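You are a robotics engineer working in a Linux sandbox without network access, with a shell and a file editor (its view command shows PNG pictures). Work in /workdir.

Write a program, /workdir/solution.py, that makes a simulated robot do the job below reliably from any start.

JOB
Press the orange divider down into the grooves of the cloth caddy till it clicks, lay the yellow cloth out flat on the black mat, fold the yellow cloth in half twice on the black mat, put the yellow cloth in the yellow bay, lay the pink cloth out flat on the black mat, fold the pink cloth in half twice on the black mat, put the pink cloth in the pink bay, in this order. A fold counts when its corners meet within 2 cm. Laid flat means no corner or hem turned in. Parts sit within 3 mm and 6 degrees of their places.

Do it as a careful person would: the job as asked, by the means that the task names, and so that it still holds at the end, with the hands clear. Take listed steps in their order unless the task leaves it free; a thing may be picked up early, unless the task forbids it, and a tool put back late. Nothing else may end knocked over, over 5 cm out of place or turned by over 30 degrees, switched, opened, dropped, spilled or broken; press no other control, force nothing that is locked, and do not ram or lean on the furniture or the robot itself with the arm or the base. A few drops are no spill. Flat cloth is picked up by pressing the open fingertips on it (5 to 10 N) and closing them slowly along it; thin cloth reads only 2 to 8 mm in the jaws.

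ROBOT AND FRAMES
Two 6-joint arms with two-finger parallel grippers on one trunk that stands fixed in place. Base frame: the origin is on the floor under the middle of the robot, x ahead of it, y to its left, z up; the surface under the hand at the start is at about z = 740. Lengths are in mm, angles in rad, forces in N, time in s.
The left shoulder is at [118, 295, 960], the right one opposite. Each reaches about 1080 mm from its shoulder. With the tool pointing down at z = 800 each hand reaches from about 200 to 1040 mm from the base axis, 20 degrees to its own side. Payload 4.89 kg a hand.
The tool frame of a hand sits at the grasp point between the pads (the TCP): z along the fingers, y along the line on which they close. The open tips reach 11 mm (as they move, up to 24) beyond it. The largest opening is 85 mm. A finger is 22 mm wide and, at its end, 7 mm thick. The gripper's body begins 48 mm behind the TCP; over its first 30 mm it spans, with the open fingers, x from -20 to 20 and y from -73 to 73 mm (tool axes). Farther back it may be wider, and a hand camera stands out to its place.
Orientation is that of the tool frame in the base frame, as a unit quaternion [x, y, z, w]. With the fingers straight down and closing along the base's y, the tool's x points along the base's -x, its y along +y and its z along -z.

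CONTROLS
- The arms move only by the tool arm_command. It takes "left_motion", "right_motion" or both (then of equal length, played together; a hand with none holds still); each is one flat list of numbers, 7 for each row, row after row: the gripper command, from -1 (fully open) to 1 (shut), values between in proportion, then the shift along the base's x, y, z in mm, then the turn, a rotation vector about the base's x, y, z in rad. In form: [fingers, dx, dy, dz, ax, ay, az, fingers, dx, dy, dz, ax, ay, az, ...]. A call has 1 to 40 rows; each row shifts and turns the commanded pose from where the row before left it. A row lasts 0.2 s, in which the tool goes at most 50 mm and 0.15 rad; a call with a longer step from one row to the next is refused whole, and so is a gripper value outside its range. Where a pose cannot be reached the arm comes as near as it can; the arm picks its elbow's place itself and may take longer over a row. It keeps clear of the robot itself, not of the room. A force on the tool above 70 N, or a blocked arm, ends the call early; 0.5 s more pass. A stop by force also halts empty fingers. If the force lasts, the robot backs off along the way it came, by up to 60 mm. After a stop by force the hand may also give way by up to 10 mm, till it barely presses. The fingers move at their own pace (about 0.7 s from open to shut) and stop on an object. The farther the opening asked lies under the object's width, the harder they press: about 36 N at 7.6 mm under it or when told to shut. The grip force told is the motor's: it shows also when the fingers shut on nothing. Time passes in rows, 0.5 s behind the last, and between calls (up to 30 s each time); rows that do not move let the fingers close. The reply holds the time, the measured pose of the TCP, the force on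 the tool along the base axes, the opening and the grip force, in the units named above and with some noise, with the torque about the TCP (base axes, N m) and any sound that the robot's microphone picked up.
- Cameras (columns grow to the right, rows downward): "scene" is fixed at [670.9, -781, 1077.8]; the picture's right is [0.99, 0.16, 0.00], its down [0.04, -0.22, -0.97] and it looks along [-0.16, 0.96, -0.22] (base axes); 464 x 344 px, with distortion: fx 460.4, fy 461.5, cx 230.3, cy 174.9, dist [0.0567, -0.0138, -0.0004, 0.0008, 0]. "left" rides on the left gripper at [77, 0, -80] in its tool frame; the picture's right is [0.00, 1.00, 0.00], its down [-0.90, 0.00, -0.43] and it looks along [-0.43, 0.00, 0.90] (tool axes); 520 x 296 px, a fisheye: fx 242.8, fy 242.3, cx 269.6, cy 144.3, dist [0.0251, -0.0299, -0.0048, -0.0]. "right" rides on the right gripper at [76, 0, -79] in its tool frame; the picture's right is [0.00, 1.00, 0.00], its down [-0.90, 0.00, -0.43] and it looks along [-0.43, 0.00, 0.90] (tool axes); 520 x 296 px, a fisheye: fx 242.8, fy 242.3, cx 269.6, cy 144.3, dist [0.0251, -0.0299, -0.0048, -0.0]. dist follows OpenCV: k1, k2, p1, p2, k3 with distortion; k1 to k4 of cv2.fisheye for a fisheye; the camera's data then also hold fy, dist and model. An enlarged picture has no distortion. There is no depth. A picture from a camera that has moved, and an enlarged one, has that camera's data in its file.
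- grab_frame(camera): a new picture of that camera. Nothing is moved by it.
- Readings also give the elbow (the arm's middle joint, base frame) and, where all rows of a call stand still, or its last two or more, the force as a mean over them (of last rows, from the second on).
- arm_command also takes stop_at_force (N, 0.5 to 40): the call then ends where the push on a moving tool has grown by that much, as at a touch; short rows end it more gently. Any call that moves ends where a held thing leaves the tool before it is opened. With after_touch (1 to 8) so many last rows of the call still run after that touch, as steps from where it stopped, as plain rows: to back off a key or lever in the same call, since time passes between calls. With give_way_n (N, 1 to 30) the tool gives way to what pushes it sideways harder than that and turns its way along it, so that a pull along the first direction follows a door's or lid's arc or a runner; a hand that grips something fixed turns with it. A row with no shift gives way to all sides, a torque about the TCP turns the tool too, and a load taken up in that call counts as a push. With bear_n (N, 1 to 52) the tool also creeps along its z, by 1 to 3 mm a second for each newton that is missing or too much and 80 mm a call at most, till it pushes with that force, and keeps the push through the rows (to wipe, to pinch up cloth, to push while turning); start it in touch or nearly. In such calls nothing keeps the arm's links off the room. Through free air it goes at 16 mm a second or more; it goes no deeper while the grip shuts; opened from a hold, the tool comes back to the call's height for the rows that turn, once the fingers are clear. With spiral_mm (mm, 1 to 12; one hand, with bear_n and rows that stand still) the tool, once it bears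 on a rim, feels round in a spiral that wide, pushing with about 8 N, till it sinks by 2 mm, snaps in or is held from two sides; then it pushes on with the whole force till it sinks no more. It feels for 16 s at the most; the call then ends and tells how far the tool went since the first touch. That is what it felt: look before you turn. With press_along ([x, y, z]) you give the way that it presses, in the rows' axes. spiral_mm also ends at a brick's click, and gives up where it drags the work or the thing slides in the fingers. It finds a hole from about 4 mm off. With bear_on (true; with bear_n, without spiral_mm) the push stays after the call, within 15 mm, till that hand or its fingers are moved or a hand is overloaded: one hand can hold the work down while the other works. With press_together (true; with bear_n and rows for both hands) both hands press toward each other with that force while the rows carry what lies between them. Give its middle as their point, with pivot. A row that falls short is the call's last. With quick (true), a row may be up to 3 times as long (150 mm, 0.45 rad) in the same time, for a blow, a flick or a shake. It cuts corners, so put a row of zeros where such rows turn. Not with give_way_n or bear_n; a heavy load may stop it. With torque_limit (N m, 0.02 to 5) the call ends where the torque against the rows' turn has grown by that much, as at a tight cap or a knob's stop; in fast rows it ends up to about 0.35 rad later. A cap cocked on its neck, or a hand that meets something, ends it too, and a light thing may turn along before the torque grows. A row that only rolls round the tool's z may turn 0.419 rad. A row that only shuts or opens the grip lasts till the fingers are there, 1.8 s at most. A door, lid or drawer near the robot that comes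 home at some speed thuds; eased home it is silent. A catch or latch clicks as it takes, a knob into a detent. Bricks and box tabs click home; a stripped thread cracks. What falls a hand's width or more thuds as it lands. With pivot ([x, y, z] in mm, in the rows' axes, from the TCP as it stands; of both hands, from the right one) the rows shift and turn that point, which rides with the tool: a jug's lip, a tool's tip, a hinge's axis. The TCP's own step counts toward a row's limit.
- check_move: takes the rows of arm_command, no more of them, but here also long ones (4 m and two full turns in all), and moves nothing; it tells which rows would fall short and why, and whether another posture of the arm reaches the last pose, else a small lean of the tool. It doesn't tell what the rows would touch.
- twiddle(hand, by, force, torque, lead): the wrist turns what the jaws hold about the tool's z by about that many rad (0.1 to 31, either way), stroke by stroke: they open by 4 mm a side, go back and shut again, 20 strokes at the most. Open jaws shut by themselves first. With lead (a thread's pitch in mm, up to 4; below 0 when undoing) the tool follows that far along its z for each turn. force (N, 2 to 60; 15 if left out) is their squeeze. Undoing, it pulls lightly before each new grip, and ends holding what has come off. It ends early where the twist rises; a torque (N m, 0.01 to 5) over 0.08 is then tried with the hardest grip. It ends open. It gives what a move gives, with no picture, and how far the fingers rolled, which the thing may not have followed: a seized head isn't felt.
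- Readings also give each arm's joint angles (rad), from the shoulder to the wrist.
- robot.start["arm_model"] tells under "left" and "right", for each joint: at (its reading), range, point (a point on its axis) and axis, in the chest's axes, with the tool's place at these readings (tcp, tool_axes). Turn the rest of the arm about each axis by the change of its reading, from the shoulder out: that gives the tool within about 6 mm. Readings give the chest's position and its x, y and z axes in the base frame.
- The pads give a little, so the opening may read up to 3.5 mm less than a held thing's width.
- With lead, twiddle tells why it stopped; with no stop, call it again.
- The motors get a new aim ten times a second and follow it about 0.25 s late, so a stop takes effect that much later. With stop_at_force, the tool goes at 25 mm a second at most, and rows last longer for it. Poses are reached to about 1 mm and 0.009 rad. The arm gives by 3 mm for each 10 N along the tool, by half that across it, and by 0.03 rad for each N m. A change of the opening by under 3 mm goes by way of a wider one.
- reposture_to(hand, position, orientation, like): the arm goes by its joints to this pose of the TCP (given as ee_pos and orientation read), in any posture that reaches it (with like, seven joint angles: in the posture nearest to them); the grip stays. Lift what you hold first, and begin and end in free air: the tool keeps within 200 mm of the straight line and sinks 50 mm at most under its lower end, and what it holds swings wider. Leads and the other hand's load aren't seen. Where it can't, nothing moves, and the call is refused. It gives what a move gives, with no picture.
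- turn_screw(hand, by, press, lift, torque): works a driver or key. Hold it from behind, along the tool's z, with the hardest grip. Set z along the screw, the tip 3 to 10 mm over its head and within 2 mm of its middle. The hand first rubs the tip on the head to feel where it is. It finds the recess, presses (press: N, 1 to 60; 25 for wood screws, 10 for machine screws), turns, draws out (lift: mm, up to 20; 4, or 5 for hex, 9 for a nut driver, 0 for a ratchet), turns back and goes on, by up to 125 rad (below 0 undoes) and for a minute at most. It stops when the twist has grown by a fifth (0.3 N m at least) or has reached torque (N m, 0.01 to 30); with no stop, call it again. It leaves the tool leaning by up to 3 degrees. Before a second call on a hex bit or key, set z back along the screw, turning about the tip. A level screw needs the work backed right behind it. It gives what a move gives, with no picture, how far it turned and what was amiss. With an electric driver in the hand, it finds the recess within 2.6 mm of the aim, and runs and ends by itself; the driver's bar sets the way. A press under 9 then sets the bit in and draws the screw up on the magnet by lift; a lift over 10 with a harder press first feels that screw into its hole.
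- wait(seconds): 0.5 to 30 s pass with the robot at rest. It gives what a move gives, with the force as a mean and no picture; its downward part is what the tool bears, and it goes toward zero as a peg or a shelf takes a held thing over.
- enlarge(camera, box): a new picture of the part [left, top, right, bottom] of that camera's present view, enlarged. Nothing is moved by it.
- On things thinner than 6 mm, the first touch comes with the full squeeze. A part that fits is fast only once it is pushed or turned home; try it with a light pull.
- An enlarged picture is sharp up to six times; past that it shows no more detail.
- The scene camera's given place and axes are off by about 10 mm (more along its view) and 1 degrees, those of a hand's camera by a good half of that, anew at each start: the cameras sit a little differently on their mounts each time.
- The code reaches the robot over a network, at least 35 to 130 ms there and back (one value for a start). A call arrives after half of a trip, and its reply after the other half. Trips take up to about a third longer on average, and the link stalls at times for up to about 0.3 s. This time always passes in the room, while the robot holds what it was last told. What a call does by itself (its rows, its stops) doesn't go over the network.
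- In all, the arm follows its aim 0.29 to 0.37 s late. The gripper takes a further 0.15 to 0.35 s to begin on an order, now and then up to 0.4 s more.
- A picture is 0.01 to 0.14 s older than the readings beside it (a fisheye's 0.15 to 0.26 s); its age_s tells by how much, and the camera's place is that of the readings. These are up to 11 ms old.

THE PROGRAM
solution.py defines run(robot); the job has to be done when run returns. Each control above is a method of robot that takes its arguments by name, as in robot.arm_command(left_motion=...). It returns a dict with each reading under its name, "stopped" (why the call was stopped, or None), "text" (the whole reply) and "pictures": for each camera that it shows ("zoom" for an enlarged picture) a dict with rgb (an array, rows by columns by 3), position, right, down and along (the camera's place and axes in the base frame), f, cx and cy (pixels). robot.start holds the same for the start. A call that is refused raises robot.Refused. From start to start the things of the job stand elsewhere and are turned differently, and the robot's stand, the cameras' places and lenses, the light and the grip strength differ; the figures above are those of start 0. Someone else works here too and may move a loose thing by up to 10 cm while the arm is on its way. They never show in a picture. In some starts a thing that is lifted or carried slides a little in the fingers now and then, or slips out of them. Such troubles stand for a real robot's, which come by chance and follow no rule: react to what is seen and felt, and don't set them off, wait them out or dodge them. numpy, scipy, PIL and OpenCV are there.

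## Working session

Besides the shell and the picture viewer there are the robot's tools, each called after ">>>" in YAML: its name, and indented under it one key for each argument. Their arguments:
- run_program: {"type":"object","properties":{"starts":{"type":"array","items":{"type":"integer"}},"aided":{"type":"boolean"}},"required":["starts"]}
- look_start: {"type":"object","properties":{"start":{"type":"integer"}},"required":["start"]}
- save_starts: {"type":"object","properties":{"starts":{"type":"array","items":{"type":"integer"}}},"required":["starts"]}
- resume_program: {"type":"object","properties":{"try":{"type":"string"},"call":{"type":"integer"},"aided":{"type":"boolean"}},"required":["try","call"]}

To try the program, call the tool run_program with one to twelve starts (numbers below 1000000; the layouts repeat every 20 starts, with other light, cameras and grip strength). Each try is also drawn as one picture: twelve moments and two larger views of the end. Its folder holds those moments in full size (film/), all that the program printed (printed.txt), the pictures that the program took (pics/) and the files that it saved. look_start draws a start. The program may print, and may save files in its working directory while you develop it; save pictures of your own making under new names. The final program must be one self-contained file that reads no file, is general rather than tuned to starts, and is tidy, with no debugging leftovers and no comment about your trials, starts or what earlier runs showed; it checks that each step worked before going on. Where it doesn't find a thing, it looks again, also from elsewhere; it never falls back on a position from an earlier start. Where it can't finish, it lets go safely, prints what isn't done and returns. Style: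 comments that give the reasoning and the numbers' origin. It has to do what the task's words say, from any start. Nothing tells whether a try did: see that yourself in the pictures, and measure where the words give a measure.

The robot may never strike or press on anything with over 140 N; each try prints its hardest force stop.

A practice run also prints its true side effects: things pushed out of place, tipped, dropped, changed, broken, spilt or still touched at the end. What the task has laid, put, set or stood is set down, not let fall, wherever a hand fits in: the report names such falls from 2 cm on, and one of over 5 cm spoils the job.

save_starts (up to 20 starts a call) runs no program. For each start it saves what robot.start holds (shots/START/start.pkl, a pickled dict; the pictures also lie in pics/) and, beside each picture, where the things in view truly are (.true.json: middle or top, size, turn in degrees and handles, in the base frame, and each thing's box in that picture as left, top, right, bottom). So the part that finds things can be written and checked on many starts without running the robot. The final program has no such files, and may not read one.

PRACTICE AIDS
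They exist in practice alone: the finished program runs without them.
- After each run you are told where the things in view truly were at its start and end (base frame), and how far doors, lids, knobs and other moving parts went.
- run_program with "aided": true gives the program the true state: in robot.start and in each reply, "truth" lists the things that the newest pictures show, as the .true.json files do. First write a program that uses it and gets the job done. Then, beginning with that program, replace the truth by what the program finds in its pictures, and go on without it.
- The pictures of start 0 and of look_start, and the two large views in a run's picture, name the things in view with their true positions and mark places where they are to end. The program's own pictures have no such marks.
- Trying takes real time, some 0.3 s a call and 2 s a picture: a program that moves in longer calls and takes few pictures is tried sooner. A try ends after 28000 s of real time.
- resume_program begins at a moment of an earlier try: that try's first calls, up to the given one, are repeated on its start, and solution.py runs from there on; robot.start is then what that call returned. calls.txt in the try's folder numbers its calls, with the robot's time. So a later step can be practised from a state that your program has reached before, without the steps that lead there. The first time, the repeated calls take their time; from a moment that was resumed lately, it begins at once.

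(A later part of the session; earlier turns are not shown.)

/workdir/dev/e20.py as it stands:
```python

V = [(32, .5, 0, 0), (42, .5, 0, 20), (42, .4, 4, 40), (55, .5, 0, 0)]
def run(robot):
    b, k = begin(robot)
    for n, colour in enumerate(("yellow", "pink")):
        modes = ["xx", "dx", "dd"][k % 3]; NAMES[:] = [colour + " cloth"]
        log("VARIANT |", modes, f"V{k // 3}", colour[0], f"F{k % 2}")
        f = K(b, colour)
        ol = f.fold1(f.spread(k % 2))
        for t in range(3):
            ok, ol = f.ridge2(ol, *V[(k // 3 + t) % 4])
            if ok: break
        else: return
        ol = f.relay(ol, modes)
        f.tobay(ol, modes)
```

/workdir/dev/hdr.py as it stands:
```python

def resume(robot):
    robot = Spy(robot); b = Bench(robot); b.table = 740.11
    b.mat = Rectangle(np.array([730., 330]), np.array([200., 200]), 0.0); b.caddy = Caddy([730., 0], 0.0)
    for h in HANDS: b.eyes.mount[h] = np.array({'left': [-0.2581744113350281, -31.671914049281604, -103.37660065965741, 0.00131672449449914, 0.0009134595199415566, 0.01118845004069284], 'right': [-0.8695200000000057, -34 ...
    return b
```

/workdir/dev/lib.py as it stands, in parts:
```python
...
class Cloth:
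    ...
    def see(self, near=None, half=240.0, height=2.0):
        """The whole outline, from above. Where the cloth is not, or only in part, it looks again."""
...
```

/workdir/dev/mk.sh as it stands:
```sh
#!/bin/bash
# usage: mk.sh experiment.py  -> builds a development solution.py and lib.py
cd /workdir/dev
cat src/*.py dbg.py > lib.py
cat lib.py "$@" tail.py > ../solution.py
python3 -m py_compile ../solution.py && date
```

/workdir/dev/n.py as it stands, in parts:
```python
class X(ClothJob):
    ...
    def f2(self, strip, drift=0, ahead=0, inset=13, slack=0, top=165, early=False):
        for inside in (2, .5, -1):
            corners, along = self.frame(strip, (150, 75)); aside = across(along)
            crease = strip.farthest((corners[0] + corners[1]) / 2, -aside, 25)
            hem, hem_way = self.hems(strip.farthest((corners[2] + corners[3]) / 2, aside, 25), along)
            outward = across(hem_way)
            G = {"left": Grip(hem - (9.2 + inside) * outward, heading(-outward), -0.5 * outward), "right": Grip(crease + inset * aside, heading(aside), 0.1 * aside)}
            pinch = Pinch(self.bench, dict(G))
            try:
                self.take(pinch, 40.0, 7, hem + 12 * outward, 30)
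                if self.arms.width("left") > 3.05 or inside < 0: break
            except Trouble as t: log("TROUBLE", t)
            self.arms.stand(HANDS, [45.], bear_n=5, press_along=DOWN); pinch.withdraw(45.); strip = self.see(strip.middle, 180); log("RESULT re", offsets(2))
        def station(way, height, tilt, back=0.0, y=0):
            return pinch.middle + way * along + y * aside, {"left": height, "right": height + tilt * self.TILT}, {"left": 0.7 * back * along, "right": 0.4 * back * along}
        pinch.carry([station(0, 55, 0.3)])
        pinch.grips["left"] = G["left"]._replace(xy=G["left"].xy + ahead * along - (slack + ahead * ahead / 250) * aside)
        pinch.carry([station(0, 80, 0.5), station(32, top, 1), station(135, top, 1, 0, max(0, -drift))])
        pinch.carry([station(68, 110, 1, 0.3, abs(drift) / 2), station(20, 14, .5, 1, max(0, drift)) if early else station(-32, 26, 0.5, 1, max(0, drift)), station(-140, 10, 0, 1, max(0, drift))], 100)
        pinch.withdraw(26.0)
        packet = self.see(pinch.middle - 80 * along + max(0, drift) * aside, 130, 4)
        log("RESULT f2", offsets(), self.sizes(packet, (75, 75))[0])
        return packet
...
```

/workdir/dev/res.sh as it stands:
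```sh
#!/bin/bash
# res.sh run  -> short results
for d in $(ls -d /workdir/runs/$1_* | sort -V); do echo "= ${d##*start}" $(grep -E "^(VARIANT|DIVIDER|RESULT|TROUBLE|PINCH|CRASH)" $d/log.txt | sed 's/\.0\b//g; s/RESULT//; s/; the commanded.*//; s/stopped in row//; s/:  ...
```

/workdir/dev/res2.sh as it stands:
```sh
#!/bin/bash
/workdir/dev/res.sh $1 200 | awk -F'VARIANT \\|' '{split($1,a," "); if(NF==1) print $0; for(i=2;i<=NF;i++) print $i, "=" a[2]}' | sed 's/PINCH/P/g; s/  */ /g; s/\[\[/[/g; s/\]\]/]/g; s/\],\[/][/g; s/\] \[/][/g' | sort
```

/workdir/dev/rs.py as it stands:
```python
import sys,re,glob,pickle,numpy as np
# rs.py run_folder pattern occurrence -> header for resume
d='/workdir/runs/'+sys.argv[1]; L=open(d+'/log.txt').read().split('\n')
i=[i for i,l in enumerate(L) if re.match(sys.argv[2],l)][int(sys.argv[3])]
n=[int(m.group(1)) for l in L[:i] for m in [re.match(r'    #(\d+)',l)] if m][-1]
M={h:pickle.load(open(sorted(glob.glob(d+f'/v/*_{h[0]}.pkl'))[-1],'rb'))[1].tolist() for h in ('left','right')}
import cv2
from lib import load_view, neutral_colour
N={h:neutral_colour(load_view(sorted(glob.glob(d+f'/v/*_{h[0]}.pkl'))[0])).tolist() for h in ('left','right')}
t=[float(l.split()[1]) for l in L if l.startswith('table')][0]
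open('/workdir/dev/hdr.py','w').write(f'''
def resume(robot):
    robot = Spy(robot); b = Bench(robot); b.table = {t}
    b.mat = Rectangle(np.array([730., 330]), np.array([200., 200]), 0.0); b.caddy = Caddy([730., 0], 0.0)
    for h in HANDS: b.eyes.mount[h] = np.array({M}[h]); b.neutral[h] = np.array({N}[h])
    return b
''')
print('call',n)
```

>>> run_program:
  starts: [300,301,302,303,304,305,306,307,308,309,310,311]
  aided: true

```text
start 300: the program ran to its end; ended at 742 s after 495 calls; force stops 0; side effects: none; picture: runs/039_start300/film.png
truly, at the start (base frame, mm): handled divider middle [620.0, -181.0, 788.0], turned 3.0 degrees; yellow cloth middle [630.0, 671.0, 755.0], its own corners [[554.0, 775.0, 747.0], [554.0, 568.0, 744.0], [705.0, 582.0, 741.0], [712.0, 776.0, 741.0]], 36% lying open; black mat top [730.0, 330.0, 740.0], turned 90.0 degrees; yellow bay top [828.0, 0.0, 744.0], turned 90.0 degrees; pink cloth middle [831.0, 671.0, 754.0], its own corners [[723.0, 769.0, 743.0], [744.0, 578.0, 741.0], [887.0, 573.0, 741.0], [900.0, 764.0, 741.0]], 37% lying open; pink bay top [632.0, 0.0, 744.0], turned 90.0 degrees; cloth caddy middle [730.0, 0.0, 760.0], turned -90.0 degrees; divider stand middle [620.0, -181.0, 751.0], turned 3.0 degrees
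truly, at the end (base frame, mm): handled divider middle [620.0, -181.0, 788.0], turned 3.0 degrees; yellow cloth middle [836.0, -13.0, 752.0], its own corners [[741.0, -57.0, 746.0], [753.0, -65.0, 750.0], [746.0, -46.0, 757.0], [765.0, -69.0, 751.0]], 25% lying open; black mat top [730.0, 330.0, 740.0], turned 90.0 degrees; yellow bay top [828.0, 0.0, 744.0], turned 90.0 degrees; pink cloth middle [664.0, 240.0, 750.0], its own corners [[736.0, 308.0, 743.0], [726.0, 307.0, 743.0], [723.0, 320.0, 747.0], [713.0, 321.0, 745.0]], 25% lying open; pink bay top [632.0, 0.0, 744.0], turned 90.0 degrees; bearing clip middle [380.0, -704.0, 752.0], turned -87.0 degrees; bearing clip middle [380.0, -652.0, 752.0], turned -98.0 degrees; linear bearing middle [395.0, -785.0, 752.0], turned 180.0 degrees; linear bearing middle [435.0, -785.0, 752.0], turned -180.0 degrees; linear bearing middle [355.0, -785.0, 752.0], turned -180.0 degrees; bearing clip middle [380.0, -600.0, 752.0], turned -85.0 degrees; bearing cradle middle [395.0, -785.0, 745.0], turned -90.0 degrees; levelling nut middle [520.0, -732.0, 748.0], turned -90.0 degrees; levelling nut middle [520.0, -806.0, 748.0], turned -90.0 degrees; belt clamp middle [380.0, -530.0, 749.0], turned -96.0 degrees

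start 301: the program ran to its end; ended at 700 s after 465 calls; force stops 0; side effects: none; picture: runs/039_start301/film.png
truly, at the start (base frame, mm): handled divider middle [673.0, -190.0, 788.0], turned 20.0 degrees; yellow cloth middle [630.0, 671.0, 755.0], its own corners [[554.0, 775.0, 747.0], [554.0, 568.0, 744.0], [705.0, 582.0, 741.0], [712.0, 776.0, 741.0]], 36% lying open; black mat top [730.0, 330.0, 740.0], turned 90.0 degrees; yellow bay top [828.0, 0.0, 744.0], turned 90.0 degrees; pink cloth middle [831.0, 671.0, 754.0], its own corners [[723.0, 769.0, 743.0], [744.0, 578.0, 741.0], [887.0, 573.0, 741.0], [900.0, 764.0, 741.0]], 37% lying open; pink bay top [632.0, 0.0, 744.0], turned 90.0 degrees; cloth caddy middle [730.0, 0.0, 760.0], turned -90.0 degrees; divider stand middle [673.0, -190.0, 751.0], turned 20.0 degrees
truly, at the end (base frame, mm): handled divider middle [673.0, -190.0, 788.0], turned 20.0 degrees; yellow cloth middle [857.0, 8.0, 762.0], its own corners [[950.0, 99.0, 744.0], [758.0, -59.0, 745.0], [760.0, -80.0, 757.0], [784.0, -58.0, 757.0]], 33% lying open; black mat top [730.0, 330.0, 740.0], turned 90.0 degrees; yellow bay top [828.0, 0.0, 744.0], turned 90.0 degrees; pink cloth middle [663.0, 299.0, 745.0], its own corners [[723.0, 377.0, 743.0], [733.0, 371.0, 741.0], [735.0, 364.0, 745.0], [733.0, 365.0, 750.0]], 26% lying open; pink bay top [632.0, 0.0, 744.0], turned 90.0 degrees; bearing clip middle [380.0, -704.0, 752.0], turned -87.0 degrees; bearing clip middle [380.0, -652.0, 752.0], turned -98.0 degrees; linear bearing middle [395.0, -785.0, 752.0], turned 180.0 degrees; linear bearing middle [435.0, -785.0, 752.0], turned -180.0 degrees; bearing clip middle [380.0, -600.0, 752.0],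 turned -85.0 degrees; linear bearing middle [355.0, -785.0, 752.0], turned -180.0 degrees; bearing cradle middle [395.0, -785.0, 745.0], turned -90.0 degrees; levelling nut middle [520.0, -732.0, 748.0], turned -90.0 degrees; levelling nut middle [520.0, -806.0, 748.0], turned -90.0 degrees; belt clamp middle [380.0, -530.0, 749.0], turned -96.0 degrees

start 302: the program ran to its end; ended at 608 s after 401 calls; force stops 0; side effects: none; picture: runs/039_start302/film.png
truly, at the start (base frame, mm): handled divider middle [620.0, -191.0, 788.0], turned 12.0 degrees; yellow cloth middle [630.0, 671.0, 755.0], its own corners [[554.0, 775.0, 747.0], [554.0, 568.0, 744.0], [705.0, 582.0, 741.0], [712.0, 776.0, 741.0]], 36% lying open; black mat top [730.0, 330.0, 740.0], turned 90.0 degrees; yellow bay top [828.0, 0.0, 744.0], turned 90.0 degrees; pink cloth middle [831.0, 671.0, 754.0], its own corners [[723.0, 769.0, 743.0], [744.0, 578.0, 741.0], [887.0, 573.0, 741.0], [900.0, 764.0, 741.0]], 37% lying open; pink bay top [632.0, 0.0, 744.0], turned 90.0 degrees; cloth caddy middle [730.0, 0.0, 760.0], turned -90.0 degrees; divider stand middle [620.0, -191.0, 751.0], turned 12.0 degrees
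truly, at the end (base frame, mm): handled divider middle [620.0, -191.0, 788.0], turned 12.0 degrees; yellow cloth middle [824.0, 0.0, 749.0], its own corners [[761.0, -81.0, 750.0], [756.0, -71.0, 747.0], [755.0, -70.0, 750.0], [765.0, -79.0, 750.0]], 26% lying open; black mat top [730.0, 330.0, 740.0], turned 90.0 degrees; yellow bay top [828.0, 0.0, 744.0], turned 90.0 degrees; pink cloth middle [661.0, 312.0, 753.0], its own corners [[704.0, 391.0, 741.0], [710.0, 388.0, 741.0], [720.0, 372.0, 741.0], [722.0, 379.0, 744.0]], 20% lying open; pink bay top [632.0, 0.0, 744.0], turned 90.0 degrees; bearing clip middle [380.0, -704.0, 752.0], turned -87.0 degrees; bearing clip middle [380.0, -652.0, 752.0], turned -98.0 degrees; linear bearing middle [395.0, -785.0, 752.0], turned 180.0 degrees; linear bearing middle [435.0, -785.0, 752.0], turned -180.0 degrees; linear bearing middle [355.0, -785.0, 752.0], turned -180.0 degrees; bearing clip middle [380.0, -600.0, 752.0], turned -85.0 degrees; bearing cradle middle [395.0, -785.0, 745.0], turned -90.0 degrees; levelling nut middle [520.0, -732.0, 748.0], turned -90.0 degrees; levelling nut middle [520.0, -806.0, 748.0], turned -90.0 degrees; belt clamp middle [380.0, -530.0, 749.0], turned -96.0 degrees

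start 303: the program ran to its end; ended at 570 s after 384 calls; force stops 0; side effects: none; picture: runs/039_start303/film.png
truly, at the start (base frame, mm): handled divider middle [780.0, -194.0, 788.0], turned 11.0 degrees; yellow cloth middle [630.0, 671.0, 755.0], its own corners [[554.0, 775.0, 747.0], [554.0, 568.0, 744.0], [705.0, 582.0, 741.0], [712.0, 776.0, 741.0]], 36% lying open; black mat top [730.0, 330.0, 740.0], turned 90.0 degrees; yellow bay top [828.0, 0.0, 744.0], turned 90.0 degrees; pink cloth middle [831.0, 671.0, 754.0], its own corners [[723.0, 769.0, 743.0], [744.0, 578.0, 741.0], [887.0, 573.0, 741.0], [900.0, 764.0, 741.0]], 37% lying open; pink bay top [632.0, 0.0, 744.0], turned 90.0 degrees; cloth caddy middle [730.0, 0.0, 760.0], turned -90.0 degrees
truly, at the end (base frame, mm): handled divider middle [780.0, -194.0, 788.0], turned 11.0 degrees; yellow cloth middle [821.0, -4.0, 753.0], its own corners [[754.0, -72.0, 745.0], [748.0, -69.0, 745.0], [747.0, -70.0, 746.0], [751.0, -79.0, 746.0]], 23% lying open; black mat top [730.0, 330.0, 740.0], turned 90.0 degrees; yellow bay top [828.0, 0.0, 744.0], turned 90.0 degrees; pink cloth middle [669.0, 277.0, 746.0], its own corners [[743.0, 340.0, 745.0], [749.0, 339.0, 742.0], [750.0, 334.0, 745.0], [746.0, 336.0, 756.0]], 26% lying open; bearing clip middle [380.0, -704.0, 752.0], turned -87.0 degrees; bearing clip middle [380.0, -652.0, 752.0], turned -98.0 degrees; linear bearing middle [395.0, -785.0, 752.0], turned 180.0 degrees; linear bearing middle [435.0, -785.0, 752.0], turned -180.0 degrees; linear bearing middle [355.0, -785.0, 752.0], turned -180.0 degrees; bearing clip middle [380.0, -600.0, 752.0], turned -85.0 degrees; bearing cradle middle [395.0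, -785.0, 745.0], turned -90.0 degrees; levelling nut middle [520.0, -732.0, 748.0], turned -90.0 degrees; levelling nut middle [520.0, -806.0, 748.0], turned -90.0 degrees; belt clamp middle [380.0, -530.0, 749.0], turned -96.0 degrees; heated bed middle [540.0, -585.0, 760.0], turned -90.0 degrees

start 304: the program ran to its end; ended at 597 s after 384 calls; force stops 0; side effects: none; picture: runs/039_start304/film.png
truly, at the start (base frame, mm): handled divider middle [726.0, -195.0, 788.0], turned -13.0 degrees; yellow cloth middle [630.0, 671.0, 755.0], its own corners [[554.0, 775.0, 747.0], [554.0, 568.0, 744.0], [705.0, 582.0, 741.0], [712.0, 776.0, 741.0]], 36% lying open; black mat top [730.0, 330.0, 740.0], turned 90.0 degrees; yellow bay top [828.0, 0.0, 744.0], turned 90.0 degrees; pink cloth middle [831.0, 671.0, 754.0], its own corners [[723.0, 769.0, 743.0], [744.0, 578.0, 741.0], [887.0, 573.0, 741.0], [900.0, 764.0, 741.0]], 37% lying open; pink bay top [632.0, 0.0, 744.0], turned 90.0 degrees; cloth caddy middle [730.0, 0.0, 760.0], turned -90.0 degrees
truly, at the end (base frame, mm): handled divider middle [726.0, -195.0, 788.0], turned -13.0 degrees; yellow cloth middle [821.0, -4.0, 751.0], its own corners [[753.0, -79.0, 746.0], [745.0, -69.0, 745.0], [748.0, -72.0, 753.0], [752.0, -74.0, 753.0]], 25% lying open; black mat top [730.0, 330.0, 740.0], turned 90.0 degrees; yellow bay top [828.0, 0.0, 744.0], turned 90.0 degrees; pink cloth middle [681.0, 281.0, 752.0], its own corners [[734.0, 347.0, 741.0], [743.0, 337.0, 741.0], [754.0, 351.0, 750.0], [733.0, 341.0, 754.0]], 24% lying open; pink bay top [632.0, 0.0, 744.0], turned 90.0 degrees; bearing clip middle [380.0, -704.0, 752.0], turned -87.0 degrees; bearing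 clip middle [380.0, -652.0, 752.0], turned -98.0 degrees; linear bearing middle [395.0, -785.0, 752.0], turned 180.0 degrees; linear bearing middle [435.0, -785.0, 752.0], turned -180.0 degrees; bearing clip middle [380.0, -600.0, 752.0], turned -85.0 degrees; linear bearing middle [355.0, -785.0, 752.0], turned -180.0 degrees; bearing cradle middle [395.0, -785.0, 745.0], turned -90.0 degrees; levelling nut middle [520.0, -732.0, 748.0], turned -90.0 degrees; levelling nut middle [520.0, -806.0, 748.0], turned -90.0 degrees; belt clamp middle [380.0, -530.0, 749.0], turned -96.0 degrees

start 305: the program ran to its end; ended at 589 s after 380 calls; force stops 0; side effects: none; picture: runs/039_start305/film.png
truly, at the start (base frame, mm): handled divider middle [632.0, -184.0, 788.0], turned 22.0 degrees; yellow cloth middle [630.0, 671.0, 755.0], its own corners [[554.0, 775.0, 747.0], [554.0, 568.0, 744.0], [705.0, 582.0, 741.0], [712.0, 776.0, 741.0]], 36% lying open; black mat top [730.0, 330.0, 740.0], turned 90.0 degrees; yellow bay top [828.0, 0.0, 744.0], turned 90.0 degrees; pink cloth middle [831.0, 671.0, 754.0], its own corners [[723.0, 769.0, 743.0], [744.0, 578.0, 741.0], [887.0, 573.0, 741.0], [900.0, 764.0, 741.0]], 37% lying open; pink bay top [632.0, 0.0, 744.0], turned 90.0 degrees; cloth caddy middle [730.0, 0.0, 760.0], turned -90.0 degrees; divider stand middle [632.0, -184.0, 751.0], turned 22.0 degrees
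truly, at the end (base frame, mm): handled divider middle [632.0, -184.0, 788.0], turned 22.0 degrees; yellow cloth middle [827.0, 2.0, 752.0], its own corners [[756.0, -77.0, 745.0], [753.0, -64.0, 747.0], [752.0, -54.0, 748.0], [751.0, -56.0, 750.0]], 26% lying open; black mat top [730.0, 330.0, 740.0], turned 90.0 degrees; yellow bay top [828.0, 0.0, 744.0], turned 90.0 degrees; pink cloth middle [665.0, 291.0, 746.0], its own corners [[713.0, 377.0, 743.0], [715.0, 372.0, 744.0], [721.0, 364.0, 745.0], [730.0, 361.0, 756.0]], 25% lying open; pink bay top [632.0, 0.0, 744.0], turned 90.0 degrees; bearing clip middle [380.0, -704.0, 752.0], turned -87.0 degrees; bearing clip middle [380.0, -652.0, 752.0], turned -98.0 degrees; linear bearing middle [395.0, -785.0, 752.0], turned 180.0 degrees; linear bearing middle [435.0, -785.0, 752.0], turned -180.0 degrees; bearing clip middle [380.0, -600.0, 752.0], turned -85.0 degrees; linear bearing middle [355.0, -785.0, 752.0], turned -180.0 degrees; bearing cradle middle [395.0, -785.0, 745.0], turned -90.0 degrees; levelling nut middle [520.0, -732.0, 748.0], turned -90.0 degrees; levelling nut middle [520.0, -806.0, 748.0], turned -90.0 degrees; belt clamp middle [380.0, -530.0, 749.0], turned -96.0 degrees

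start 306: the program ran to its end; ended at 629 s after 412 calls; force stops 0; side effects: none; picture: runs/039_start306/film.png
truly, at the start (base frame, mm): handled divider middle [607.0, -171.0, 788.0], turned -6.0 degrees; yellow cloth middle [630.0, 671.0, 755.0], its own corners [[554.0, 775.0, 747.0], [554.0, 568.0, 744.0], [705.0, 582.0, 741.0], [712.0, 776.0, 741.0]], 36% lying open; black mat top [730.0, 330.0, 740.0], turned 90.0 degrees; yellow bay top [828.0, 0.0, 744.0], turned 90.0 degrees; pink cloth middle [831.0, 671.0, 754.0], its own corners [[723.0, 769.0, 743.0], [744.0, 578.0, 741.0], [887.0, 573.0, 741.0], [900.0, 764.0, 741.0]], 37% lying open; pink bay top [632.0, 0.0, 744.0], turned 90.0 degrees; cloth caddy middle [730.0, 0.0, 760.0], turned -90.0 degrees; divider stand middle [607.0, -171.0, 751.0], turned -6.0 degrees; silicone spacer middle [380.0, -305.0, 749.0], turned -90.0 degrees
truly, at the end (base frame, mm): handled divider middle [607.0, -171.0, 788.0], turned -6.0 degrees; yellow cloth middle [826.0, -3.0, 750.0], its own corners [[750.0, -67.0, 746.0], [753.0, -62.0, 745.0], [752.0, -66.0, 748.0], [752.0, -74.0, 754.0]], 25% lying open; black mat top [730.0, 330.0, 740.0], turned 90.0 degrees; yellow bay top [828.0, 0.0, 744.0], turned 90.0 degrees; pink cloth middle [672.0, 289.0, 751.0], its own corners [[746.0, 359.0, 747.0], [741.0, 356.0, 747.0], [748.0, 347.0, 743.0], [736.0, 349.0, 749.0]], 24% lying open; pink bay top [632.0, 0.0, 744.0], turned 90.0 degrees; bearing clip middle [380.0, -704.0, 752.0], turned -87.0 degrees; bearing clip middle [380.0, -652.0, 752.0], turned -98.0 degrees; linear bearing middle [395.0, -785.0, 752.0], turned 180.0 degrees; linear bearing middle [435.0, -785.0, 752.0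], turned -180.0 degrees; bearing clip middle [380.0, -600.0, 752.0], turned -85.0 degrees; linear bearing middle [355.0, -785.0, 752.0], turned -180.0 degrees; bearing cradle middle [395.0, -785.0, 745.0], turned -90.0 degrees; levelling nut middle [520.0, -732.0, 748.0], turned -90.0 degrees; levelling nut middle [520.0, -806.0, 748.0], turned -90.0 degrees; belt clamp middle [380.0, -530.0, 749.0], turned -96.0 degrees

start 307: the program ran to its end; ended at 724 s after 469 calls; force stops 0; side effects: none; picture: runs/039_start307/film.png
truly, at the start (base frame, mm): handled divider middle [612.0, -170.0, 788.0], turned 1.0 degrees; yellow cloth middle [630.0, 671.0, 755.0], its own corners [[554.0, 775.0, 747.0], [554.0, 568.0, 744.0], [705.0, 582.0, 741.0], [712.0, 776.0, 741.0]], 36% lying open; black mat top [730.0, 330.0, 740.0], turned 90.0 degrees; yellow bay top [828.0, 0.0, 744.0], turned 90.0 degrees; pink cloth middle [831.0, 671.0, 754.0], its own corners [[723.0, 769.0, 743.0], [744.0, 578.0, 741.0], [887.0, 573.0, 741.0], [900.0, 764.0, 741.0]], 37% lying open; pink bay top [632.0, 0.0, 744.0], turned 90.0 degrees; cloth caddy middle [730.0, 0.0, 760.0], turned -90.0 degrees; divider stand middle [612.0, -170.0, 751.0], turned 1.0 degrees
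truly, at the end (base frame, mm): handled divider middle [612.0, -170.0, 788.0], turned 1.0 degrees; yellow cloth middle [834.0, 1.0, 754.0], its own corners [[771.0, -69.0, 747.0], [777.0, -89.0, 745.0], [760.0, -76.0, 751.0], [781.0, -50.0, 758.0]], 23% lying open; black mat top [730.0, 330.0, 740.0], turned 90.0 degrees; yellow bay top [828.0, 0.0, 744.0], turned 90.0 degrees; pink cloth middle [659.0, 296.0, 745.0], its own corners [[740.0, 359.0, 741.0], [742.0, 349.0, 741.0], [741.0, 352.0, 744.0], [738.0, 353.0, 747.0]], 26% lying open; bearing clip middle [380.0, -704.0, 752.0], turned -87.0 degrees; bearing clip middle [380.0, -652.0, 752.0], turned -98.0 degrees; linear bearing middle [395.0, -785.0, 752.0], turned 180.0 degrees; linear bearing middle [435.0, -785.0, 752.0], turned -180.0 degrees; bearing clip middle [380.0, -600.0, 752.0], turned -85.0 degrees; linear bearing middle [355.0, -785.0, 752.0], turned -180.0 degrees; bearing cradle middle [395.0, -785.0, 745.0], turned -90.0 degrees; levelling nut middle [520.0, -732.0, 748.0], turned -90.0 degrees; levelling nut middle [520.0, -806.0, 748.0], turned -90.0 degrees; belt clamp middle [380.0, -530.0, 749.0], turned -96.0 degrees; heated bed middle [540.0, -585.0, 760.0], turned -90.0 degrees

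start 308: the program ran to its end; ended at 637 s after 399 calls; force stops 0; side effects: none; picture: runs/039_start308/film.png
truly, at the start (base frame, mm): handled divider middle [648.0, -204.0, 788.0], turned -6.0 degrees; yellow cloth middle [630.0, 671.0, 755.0], its own corners [[554.0, 775.0, 747.0], [554.0, 568.0, 744.0], [705.0, 582.0, 741.0], [712.0, 776.0, 741.0]], 36% lying open; black mat top [730.0, 330.0, 740.0], turned 90.0 degrees; yellow bay top [828.0, 0.0, 744.0], turned 90.0 degrees; pink cloth middle [831.0, 671.0, 754.0], its own corners [[723.0, 769.0, 743.0], [744.0, 578.0, 741.0], [887.0, 573.0, 741.0], [900.0, 764.0, 741.0]], 37% lying open; pink bay top [632.0, 0.0, 744.0], turned 90.0 degrees; cloth caddy middle [730.0, 0.0, 760.0], turned -90.0 degrees; divider stand middle [648.0, -204.0, 751.0], turned -6.0 degrees
truly, at the end (base frame, mm): handled divider middle [648.0, -204.0, 788.0], turned -6.0 degrees; yellow cloth middle [827.0, -6.0, 749.0], its own corners [[747.0, -68.0, 745.0], [740.0, -56.0, 745.0], [740.0, -54.0, 747.0], [743.0, -60.0, 753.0]], 27% lying open; black mat top [730.0, 330.0, 740.0], turned 90.0 degrees; yellow bay top [828.0, 0.0, 744.0], turned 90.0 degrees; pink cloth middle [666.0, 293.0, 750.0], its own corners [[746.0, 355.0, 741.0], [746.0, 353.0, 742.0], [742.0, 355.0, 749.0], [738.0, 359.0, 750.0]], 23% lying open; pink bay top [632.0, 0.0, 744.0], turned 90.0 degrees; bearing clip middle [380.0, -704.0, 752.0], turned -87.0 degrees; bearing clip middle [380.0, -652.0, 752.0], turned -98.0 degrees; linear bearing middle [395.0, -785.0, 752.0], turned 180.0 degrees; linear bearing middle [435.0, -785.0, 752.0], turned -180.0 degrees; bearing clip middle [380.0, -600.0, 752.0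], turned -85.0 degrees; linear bearing middle [355.0, -785.0, 752.0], turned -180.0 degrees; bearing cradle middle [395.0, -785.0, 745.0], turned -90.0 degrees; levelling nut middle [520.0, -732.0, 748.0], turned -90.0 degrees; levelling nut middle [520.0, -806.0, 748.0], turned -90.0 degrees; belt clamp middle [380.0, -530.0, 749.0], turned -96.0 degrees

start 309: the program ran to its end; ended at 794 s after 515 calls; force stops 0; side effects: none; picture: runs/039_start309/film.png
truly, at the start (base frame, mm): handled divider middle [644.0, -168.0, 788.0], turned -18.0 degrees; yellow cloth middle [630.0, 671.0, 755.0], its own corners [[554.0, 775.0, 747.0], [554.0, 568.0, 744.0], [705.0, 582.0, 741.0], [712.0, 776.0, 741.0]], 36% lying open; black mat top [730.0, 330.0, 740.0], turned 90.0 degrees; yellow bay top [828.0, 0.0, 744.0], turned 90.0 degrees; pink cloth middle [831.0, 671.0, 754.0], its own corners [[723.0, 769.0, 743.0], [744.0, 578.0, 741.0], [887.0, 573.0, 741.0], [900.0, 764.0, 741.0]], 37% lying open; pink bay top [632.0, 0.0, 744.0], turned 90.0 degrees; cloth caddy middle [730.0, 0.0, 760.0], turned -90.0 degrees; divider stand middle [644.0, -168.0, 751.0], turned -18.0 degrees
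truly, at the end (base frame, mm): handled divider middle [644.0, -168.0, 788.0], turned -18.0 degrees; yellow cloth middle [811.0, 10.0, 756.0], its own corners [[796.0, -66.0, 754.0], [781.0, -68.0, 752.0], [739.0, -39.0, 751.0], [780.0, -94.0, 745.0]], 25% lying open; black mat top [730.0, 330.0, 740.0], turned 90.0 degrees; yellow bay top [828.0, 0.0, 744.0], turned 90.0 degrees; pink cloth middle [662.0, 283.0, 746.0], its own corners [[715.0, 379.0, 751.0], [731.0, 326.0, 741.0], [755.0, 321.0, 741.0], [706.0, 371.0, 748.0]], 30% lying open; pink bay top [632.0, 0.0, 744.0], turned 90.0 degrees; bearing clip middle [380.0, -704.0, 752.0], turned -87.0 degrees; bearing clip middle [380.0, -652.0, 752.0], turned -98.0 degrees; linear bearing middle [395.0, -785.0, 752.0], turned 180.0 degrees; bearing clip middle [380.0, -600.0, 752.0], turned -85.0 degrees; linear bearing middle [435.0, -785.0, 752.0], turned -180.0 degrees; linear bearing middle [355.0, -785.0, 752.0], turned -180.0 degrees; bearing cradle middle [395.0, -785.0, 745.0], turned -90.0 degrees; levelling nut middle [520.0, -732.0, 748.0], turned -90.0 degrees; levelling nut middle [520.0, -806.0, 748.0], turned -90.0 degrees; belt clamp middle [380.0, -530.0, 749.0], turned -96.0 degrees

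start 310: the program ran to its end; ended at 577 s after 384 calls; force stops 0; side effects: none; picture: runs/039_start310/film.png
truly, at the start (base frame, mm): handled divider middle [707.0, -206.0, 788.0], turned -4.0 degrees; yellow cloth middle [630.0, 671.0, 755.0], its own corners [[554.0, 775.0, 747.0], [554.0, 568.0, 744.0], [705.0, 582.0, 741.0], [712.0, 776.0, 741.0]], 36% lying open; black mat top [730.0, 330.0, 740.0], turned 90.0 degrees; yellow bay top [828.0, 0.0, 744.0], turned 90.0 degrees; pink cloth middle [831.0, 671.0, 754.0], its own corners [[723.0, 769.0, 743.0], [744.0, 578.0, 741.0], [887.0, 573.0, 741.0], [900.0, 764.0, 741.0]], 37% lying open; pink bay top [632.0, 0.0, 744.0], turned 90.0 degrees; cloth caddy middle [730.0, 0.0, 760.0], turned -90.0 degrees; divider stand middle [707.0, -206.0, 751.0], turned -4.0 degrees
truly, at the end (base frame, mm): handled divider middle [707.0, -206.0, 788.0], turned -4.0 degrees; yellow cloth middle [825.0, -4.0, 749.0], its own corners [[748.0, -71.0, 748.0], [743.0, -68.0, 747.0], [745.0, -61.0, 750.0], [756.0, -63.0, 755.0]], 27% lying open; black mat top [730.0, 330.0, 740.0], turned 90.0 degrees; yellow bay top [828.0, 0.0, 744.0], turned 90.0 degrees; pink cloth middle [674.0, 309.0, 748.0], its own corners [[754.0, 353.0, 744.0], [765.0, 369.0, 742.0], [767.0, 357.0, 754.0], [739.0, 359.0, 753.0]], 27% lying open; pink bay top [632.0, 0.0, 744.0], turned 90.0 degrees; bearing clip middle [380.0, -704.0, 752.0], turned -87.0 degrees; bearing clip middle [380.0, -652.0, 752.0], turned -98.0 degrees; linear bearing middle [395.0, -785.0, 752.0], turned 180.0 degrees; bearing clip middle [380.0, -600.0, 752.0], turned -85.0 degrees; linear bearing middle [435.0, -785.0, 752.0],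 turned -180.0 degrees; linear bearing middle [355.0, -785.0, 752.0], turned -180.0 degrees; bearing cradle middle [395.0, -785.0, 745.0], turned -90.0 degrees; levelling nut middle [520.0, -732.0, 748.0], turned -90.0 degrees; levelling nut middle [520.0, -806.0, 748.0], turned -90.0 degrees; belt clamp middle [380.0, -530.0, 749.0], turned -96.0 degrees

start 311: the program ran to its end; ended at 571 s after 378 calls; force stops 0; side effects: none; picture: runs/039_start311/film.png
truly, at the start (base frame, mm): handled divider middle [750.0, -177.0, 788.0], turned -26.0 degrees; yellow cloth middle [630.0, 671.0, 755.0], its own corners [[554.0, 775.0, 747.0], [554.0, 568.0, 744.0], [705.0, 582.0, 741.0], [712.0, 776.0, 741.0]], 36% lying open; black mat top [730.0, 330.0, 740.0], turned 90.0 degrees; yellow bay top [828.0, 0.0, 744.0], turned 90.0 degrees; pink cloth middle [831.0, 671.0, 754.0], its own corners [[723.0, 769.0, 743.0], [744.0, 578.0, 741.0], [887.0, 573.0, 741.0], [900.0, 764.0, 741.0]], 37% lying open; pink bay top [632.0, 0.0, 744.0], turned 90.0 degrees; cloth caddy middle [730.0, 0.0, 760.0], turned -90.0 degrees
truly, at the end (base frame, mm): handled divider middle [750.0, -177.0, 788.0], turned -26.0 degrees; yellow cloth middle [822.0, 1.0, 753.0], its own corners [[757.0, -78.0, 749.0], [753.0, -54.0, 748.0], [751.0, -67.0, 754.0], [752.0, -73.0, 755.0]], 25% lying open; black mat top [730.0, 330.0, 740.0], turned 90.0 degrees; yellow bay top [828.0, 0.0, 744.0], turned 90.0 degrees; pink cloth middle [661.0, 299.0, 745.0], its own corners [[733.0, 371.0, 745.0], [736.0, 366.0, 743.0], [735.0, 362.0, 745.0], [731.0, 367.0, 750.0]], 26% lying open; pink bay top [632.0, 0.0, 744.0], turned 90.0 degrees; bearing clip middle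 [380.0, -704.0, 752.0], turned -87.0 degrees; bearing clip middle [380.0, -652.0, 752.0], turned -98.0 degrees; linear bearing middle [395.0, -785.0, 752.0], turned 180.0 degrees; linear bearing middle [435.0, -785.0, 752.0], turned -180.0 degrees; bearing clip middle [380.0, -600.0, 752.0], turned -85.0 degrees; linear bearing middle [355.0, -785.0, 752.0], turned -180.0 degrees; bearing cradle middle [395.0, -785.0, 745.0], turned -90.0 degrees; levelling nut middle [520.0, -732.0, 748.0], turned -90.0 degrees; levelling nut middle [520.0, -806.0, 748.0], turned -90.0 degrees; belt clamp middle [380.0, -530.0, 749.0], turned -96.0 degrees
```

```bash
cd /workdir/dev; ./res2.sh 039 | sed 's/flat [0-9]* //; s/ P [0-9.]* [0-9.]*//; s/ z S.*bay.*\] S/ bay S/' | cut -c1-260
```

```text
 A0 B0 Q0 y f1 [-4,8][-5,10] 16 P 2.9 4.2 re [-5,6][-8,10] P 2.7 3.2 re [2,14][-11,11] P 2.1 4.4 f2 [-46,70][-2,23][-53,65] S83 h31 a32 140 P 4.2 sq [-15,41][-1,23][-21,39] S44 h31 a28 158 P 5.3 bay S30 h30 a25 =300
 A0 B2 Q0 y f1 [-2,18][-2,13] 16 P 3.2 3.4 f2 [-9,19][-4,-3][-5,11] S22 h33 a26 156 P 6.2 sq [-5,12][-1,-3][-3,7] S15 h28 a27 148 P 5.9 bay S15 h31 a25 =306
 A0 B5 Q0 p f1 [-2,12][-3,8] 17 P 3.6 4.4 f2 [-12,7][-3,5][-10,9] S14 h22 a27 154 P 5.9 sq [-7,6][-1,5][-4,2] S14 h20 a26 152 =303
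 A0 B7 Q0 p f1 [-1,14][-2,6] 17 P 2.5 3.2 re [-1,13][-4,9] P 2.8 4.5 re [2,22][-5,10] P 1.9 3.8 f2 [-41,65][-22,3][-45,53] S76 h30 a31 135 P 2.8 sq [-40,58][-24,5][-49,50] S71 h30 a30 136 =309
 A1 B0 Q1 y f1 [-20,-26][-20,2] 16 P 3.3 5.4 f2 [-21,-70][-1,-19][-25,-16] S73 h34 a28 153 P 3.4 sq [-42,-26][-16,-1][-31,-5] S50 h45 a23 39 P 3.5 bay S261 h66 a33 =301
 A1 B2 Q1 y f1 [-19,-25][-17,2] 16 P 2.4 1.9 re [-14,-24][-23,-1] P 2.5 2.3 re [-13,-24][-24,-5] P 3.5 3.1 f2 [-40,-48][-1,19][-18,-8] S77 h29 a28 164 P 3.1 sq [-39,19][-7,16][-27,-7] S43 h37 a24 145 P 3.7 bay S41 h37 a23 =307
 A1 B5 Q1 p f1 [-18,-25][-17,2] 16 P 4.3 2.8 f2 [4,-23][-13,-16][-13,-13] S23 h37 a26 150 P 4 sq [-20,-4][-11,-14][-21,-10] S23 h35 a24 133 =304
 A1 B7 Q1 p f1 [-18,-26][-17,2] 16 P 3.1 4.1 f2 [-5,-19][-1,1][-14,-11] S20 h23 a28 155 P 3.6 sq [-13,-4][-2,12][-28,2] S29 h25 a27 150 =310
 A2 B0 Q0 y f1 [-3,8][-2,2] 13 P 4.1 3.7 f2 [-15,19][-1,1][-10,14] S24 h35 a28 154 P 4.4 sq [-3,7][0,2][-8,9] S12 h30 a26 144 P 4.4 bay S13 h31 a26 =302
 A2 B2 Q0 y f1 [-2,7][-2,0] 13 P 5.6 3.7 f2 [-6,20][1,8][-2,5] S20 h16 a28 163 P 6 sq [-2,10][2,4][-4,7] S10 h17 a26 150 P 6.3 bay S15 h22 a27 =308
 A2 B5 Q0 p f1 [-3,6][-3,1] 14 P 4.3 2.9 f2 [-9,16][-4,8][-6,4] S18 h20 a27 163 P 4 sq [-8,13][-6,8][9,-3] S26 h25 a25 162 =305
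 A2 B7 Q0 p f1 [-3,7][0,1] 13 P 5.8 5.1 f2 [-9,15][0,5][-6,7] S17 h18 a27 161 P 6 sq [-2,9][1,4][-4,5] S9 h17 a26 155 =311
 A3 B1 Q1 y f1 [-5,13][-2,-1] 16 P 3.5 2.9 f2 [-32,9][-3,4][0,2] S33 h26 a27 151 P 6.4 sq [-4,1][0,1][-1,1] S5 h24 a25 142 P 7.4 bay S10 h34 a23 =303
 A3 B3 Q1 y f1 [-8,3][-12,26] 33 P 2.7 2.6 re [-8,5][-19,24] P 4.1 3.3 f2 [-56,41][-48,33][-45,47] S69 h43 a25 153 P 4.7 sq [-42,38][-39,32][-39,53] S65 h42 a26 143 P 5 bay S68 h43 a25 =309
 A3 B4 Q1 p f1 [-5,11][-4,6] 31 P 2.5 2.7 re [3,24][-17,6] P 3.9 4 f2 [7,-18][0,-18][-28,12] S46 h39 a25 148 P 4.8 sq [13,-12][3,-13][-10,1] S26 h30 a25 144 =300
 A3 B6 Q1 p f1 [-8,8][-7,16] 21 P 3 4.7 re [-7,7][-14,19] P 6.1 3.5 f2 [-24,34][-31,28][-20,28] S41 h18 a28 166 P 4.6 sq [-2,12][-7,9][-12,2] S14 h29 a24 147 =306
 A4 B1 Q0 y f1 [-3,10][-1,2] 12 tr [-3,8][-1,2] P 3.3 3.9 f2 [-7,14][1,4][-3,2] S15 h21 a27 162 P 6.7 sq [-5,9][1,-1][-3,3] S12 h21 a26 153 P 6.2 bay S12 h26 a25 =304
 A4 B3 Q0 y f1 [-2,8][-1,2] 12 tr [-2,6][-1,2] P 3.9 4.6 f2 [-13,13][-5,8][-13,7] S18 h20 a28 157 P 4.6 sq [-5,12][0,9][-12,6] S14 h18 a27 153 P 5.6 bay S16 h20 a27 =310
 A4 B4 Q0 p f1 [-3,7][-2,0] 14 tr [-3,6][-2,0] P 3 4.6 re [-3,5][-3,0] P 4.2 4.7 f2 [-5,13][1,6][-1,3] S14 h16 a27 162 P 6.4 sq [-12,13][-2,7][-2,1] S17 h15 a26 160 =301
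 A4 B6 Q0 p f1 [-3,6][-2,1] 13 tr [-3,5][-3,1] P 3.9 4.4 f2 [-8,9][-2,1][-5,3] S12 h17 a27 156 P 7 sq [-1,7][1,-3][-3,1] S10 h17 a26 153 =307
 A5 B1 Q1 y f1 [-1,8][0,1] 13 P 4.5 3.7 f2 [-10,23][-2,12][-5,7] S25 h18 a28 169 P 3.6 sq [0,21][-1,13][0,3] S21 h28 a25 163 P 4.4 bay S23 h25 a26 =305
 A5 B3 Q1 y f1 [-2,7][-2,0] 13 P 4.6 3.8 f2 [-6,10][2,0][-4,4] S12 h27 a27 157 P 6.6 sq [-16,16][-5,-7][3,2] S27 h27 a24 162 P 5.8 bay S24 h30 a25 =311
 A5 B4 Q1 p f1 [-3,8][-2,2] 13 P 4 4.9 f2 [-8,18][-2,10][-3,6] S19 h18 a28 164 P 4 sq [-16,19][-10,16][2,7] S24 h35 a20 151 =302
 A5 B6 Q1 p f1 [-3,6][-2,0] 13 P 3.3 4 f2 [-3,8][1,4][0,2] S8 h17 a27 156 P 7.5 sq [4,0][4,-2][-4,4] S12 h32 a23 107 =308
```

```bash
cd /workdir/dev; for r in 024 025 026 027 028 029; do if grep -q "VARIANT.* F1" ../runs/${r}_*/log.txt 2>/dev/null; then echo $r; ./res2.sh $r | grep -o " [yp] F[01] .\{0,60\}" | sort | cut -c1-62 | paste - - ; fi; done; grep -n "flip\|def spread" -A1 e20.py | head; grep -l "def spread(self, " *.py
```

```text
024
 p F0 flat 4 98 P 2.7 3.5 f1 [-301,-12][-302,-13] P 4.9 hem -1	 p F0 flat 4 98 P 3.3 3.2 f1 [-302,-7][-302,-8] P 2.6 hem -22 
 p F0 flat 8 98 P 2.8 2.8 f1 [-300,-5][-302,-8] P 3.3 hem -7 P	 p F0 flat 9 98 P 3.1 2.4 f1 [-301,9][-301,7] P 3.3 hem -12 P 
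 p F1 flat 5 97 P 2.8 2.2 f1 [-7,5][-4,3] P 3.5 CRASH ValueErr	 p F1 flat 5 97 P 2.9 2.8 f1 [-7,7][-5,3] P 3.3 hem -17 P 4.1 
 p F1 flat 5 98 P 3 2.6 f1 [-8,5][-5,4] P 3.6 hem -21 P 4.1 z 	 y F0 CRASH Trouble('the yellow cloth will not lie flat') =109
 y F0 CRASH Trouble('the yellow cloth will not lie flat') =110	 y F0 CRASH Trouble('the yellow cloth will not lie flat') =123
 y F0 CRASH Trouble('the yellow cloth will not lie flat') =131	 y F0 flat 10 98 P 2.7 1.5 f1 [-6,11][-1,4] P 3.9 hem -4 P 3.7
 y F0 flat 11 97 P 2.8 3 f1 [302,5][299,0] P 3.6 hem -14 P 3.5	 y F0 flat 11 97 P 3.5 2.6 f1 [-7,6][-2,5] P 5.1 hem -15 P 3.7
 y F0 flat 9 97 P 3.6 4.3 f1 [302,9][300,3] P 6.5 hem -24 P 3.	 y F1 TROUBLE not there flat 8 100 P 4.8 5.7 f1 [-9,5][-6,4] P
 y F1 flat 5 98 P 2.7 2.7 f1 [299,34][300,19] P 2.5 hem -16 P 	 y F1 flat 7 98 P 2.5 2.5 f1 [302,6][300,0] P 5.2 hem -15 P 3.
 y F1 flat 8 97 P 3 3 f1 [302,12][300,8] P 3.8 hem -20 P 3.5 z	
025
 p F0 flat 4 P 2.9 2.7 f1 [-2,8][0,1] P 3.7 4.1 z [-35,17,3][-	 p F0 flat 4 P 2.9 2.9 f1 [-2,7][-1,1] P 3.8 2.1 z [-30,2,6][-
 p F0 flat 4 P 3.1 2.9 f1 [-3,6][-2,1] P 3.8 4.5 z [-32,37,-1]	 p F0 flat 4 P 3.4 3.9 f1 [-1,8][-1,2] P 3.3 3.9 z [-33,13,-2]
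 p F0 flat 4 P 3.5 2.7 f1 [-2,5][-2,0] P 6.2 5 z [-22,40,-2][-	 p F1 flat 4 P 2.3 2.2 f1 [-9,4][-2,2] P 3.9 2.1 z [-32,8,5][-
 p F1 flat 4 P 2.4 4.4 f1 [-12,5][-4,4] P 5.6 4.9 MISS f1 [-9,	 p F1 flat 4 P 2.8 2.8 f1 [-10,5][-4,2] P 4.4 4.1 z [-4,16,0][
 p F1 flat 4 P 3 3.5 f1 [-9,6][-4,2] P 5.4 2.6 z [-13,2,4][-11	 y F0 flat 3 P 2.2 2.4 f1 [-9,4][-4,2] P 4.3 2.4 z [-32,-3,2][
 y F0 flat 3 P 2.4 2.3 f1 [-7,6][-5,2] P 3.4 3.9 z [-40,2,1][-	 y F0 flat 4 P 2.8 4.3 f1 [-6,6][-5,1] P 5.3 5 MISS f1 [-4,4][
 y F0 flat 5 P 2.7 2.9 f1 [-11,4][-5,3] P 2.7 2.3 MISS f1 [-8,	 y F0 flat 6 P 3.7 4.7 f1 [-11,6][-4,3] P 2.6 2.9 MISS f1 [-6,
 y F1 flat 3 P 2.6 2.9 f1 [-3,6][-2,0] P 3.6 3.9 z [-37,14,6][	 y F1 flat 3 P 2.7 2.4 f1 [-3,8][-3,1] P 4.5 4.3 z [-22,36,-1]
 y F1 flat 3 P 2.8 2.4 f1 [-2,7][-1,1] P 3.8 3.5 z [-27,9,1][-	 y F1 flat 3 P 2.8 3.2 f1 [-2,9][-1,1] P 3.5 3.2 z [-28,14,5][
 y F1 flat 3 P 3.2 2.4 f1 [-2,8][0,2] P 4 2.1 z [-39,-6,4][-17	
```

```bash
cd /workdir/dev; python3 rs.py 038_start290 "RESULT f1" 0; sed -i 's/for inside in (2, .5, -1):/for inside in self.INS:/; s/ or inside < 0: break/ or inside == self.INS[-1]: break/' n.py; cat > e31.py <<'E'
def run(robot):
    b = resume(robot); f = X(b, "yellow"); f.INS = (.7, -.5, -1.5)
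    f.f2(f.see(np.array([698., 250]), 180), early=True)
E
./mk.sh hdr.py n.py e31.py
```

```text
call 169
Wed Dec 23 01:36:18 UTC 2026
```

>>> resume_program:
  try: "038_start290"
  call: 169
  aided: true

```text
start 290: the program ran to its end; ended at 304 s after 41 calls; force stops 0; side effects: none; picture: runs/040_start290/film.png
truly, at the start (base frame, mm): handled divider middle [707.0, -206.0, 788.0], turned -4.0 degrees; yellow cloth middle [630.0, 671.0, 755.0], its own corners [[554.0, 775.0, 747.0], [554.0, 568.0, 744.0], [705.0, 582.0, 741.0], [712.0, 776.0, 741.0]], 36% lying open; black mat top [730.0, 330.0, 740.0], turned 90.0 degrees; yellow bay top [828.0, 0.0, 744.0], turned 90.0 degrees; pink cloth middle [831.0, 671.0, 754.0], its own corners [[723.0, 769.0, 743.0], [744.0, 578.0, 741.0], [887.0, 573.0, 741.0], [900.0, 764.0, 741.0]], 37% lying open; pink bay top [632.0, 0.0, 744.0], turned 90.0 degrees; cloth caddy middle [730.0, 0.0, 760.0], turned -90.0 degrees; divider stand middle [707.0, -206.0, 751.0], turned -4.0 degrees
truly, at the end (base frame, mm): handled divider middle [731.0, 1.0, 789.0], turned 90.0 degrees; yellow cloth middle [630.0, 242.0, 744.0], its own corners [[701.0, 318.0, 741.0], [706.0, 309.0, 744.0], [708.0, 306.0, 744.0], [707.0, 307.0, 746.0]], 27% lying open; black mat top [730.0, 330.0, 740.0], turned 90.0 degrees; yellow bay top [829.0, 1.0, 744.0], turned 90.0 degrees; pink cloth middle [831.0, 670.0, 754.0], its own corners [[723.0, 769.0, 743.0], [747.0, 572.0, 741.0], [887.0, 573.0, 741.0], [900.0, 764.0, 741.0]], 38% lying open; pink bay top [633.0, 1.0, 744.0], turned 90.0 degrees; silicone spacer middle [380.0, -305.0, 749.0], turned -90.0 degrees; silicone spacer middle [392.0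, -355.0, 749.0], turned -90.0 degrees; carriage plate middle [540.0, -370.0, 762.0], turned -90.0 degrees; silicone spacer middle [380.0, -405.0, 749.0], turned -90.0 degrees; cloth caddy middle [731.0, 1.0, 760.0], turned -90.0 degrees; silicone spacer middle [392.0, -455.0, 749.0], turned -90.0 degrees; divider stand middle [707.0, -207.0, 751.0], turned -4.0 degrees; belt clamp middle [380.0, -530.0, 749.0], turned -96.0 degrees
```

```bash
cd /workdir/dev; ./res.sh 040; python3 rs.py 038_start287 "RESULT f1" 0; ./mk.sh hdr.py n.py e31.py
```

```text
= 290 PINCH 3.5 4.6 f2 [[-7,12],[-2,3],[-1,1]] S14 h18 a27 161
call 236
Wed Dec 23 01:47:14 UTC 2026
```

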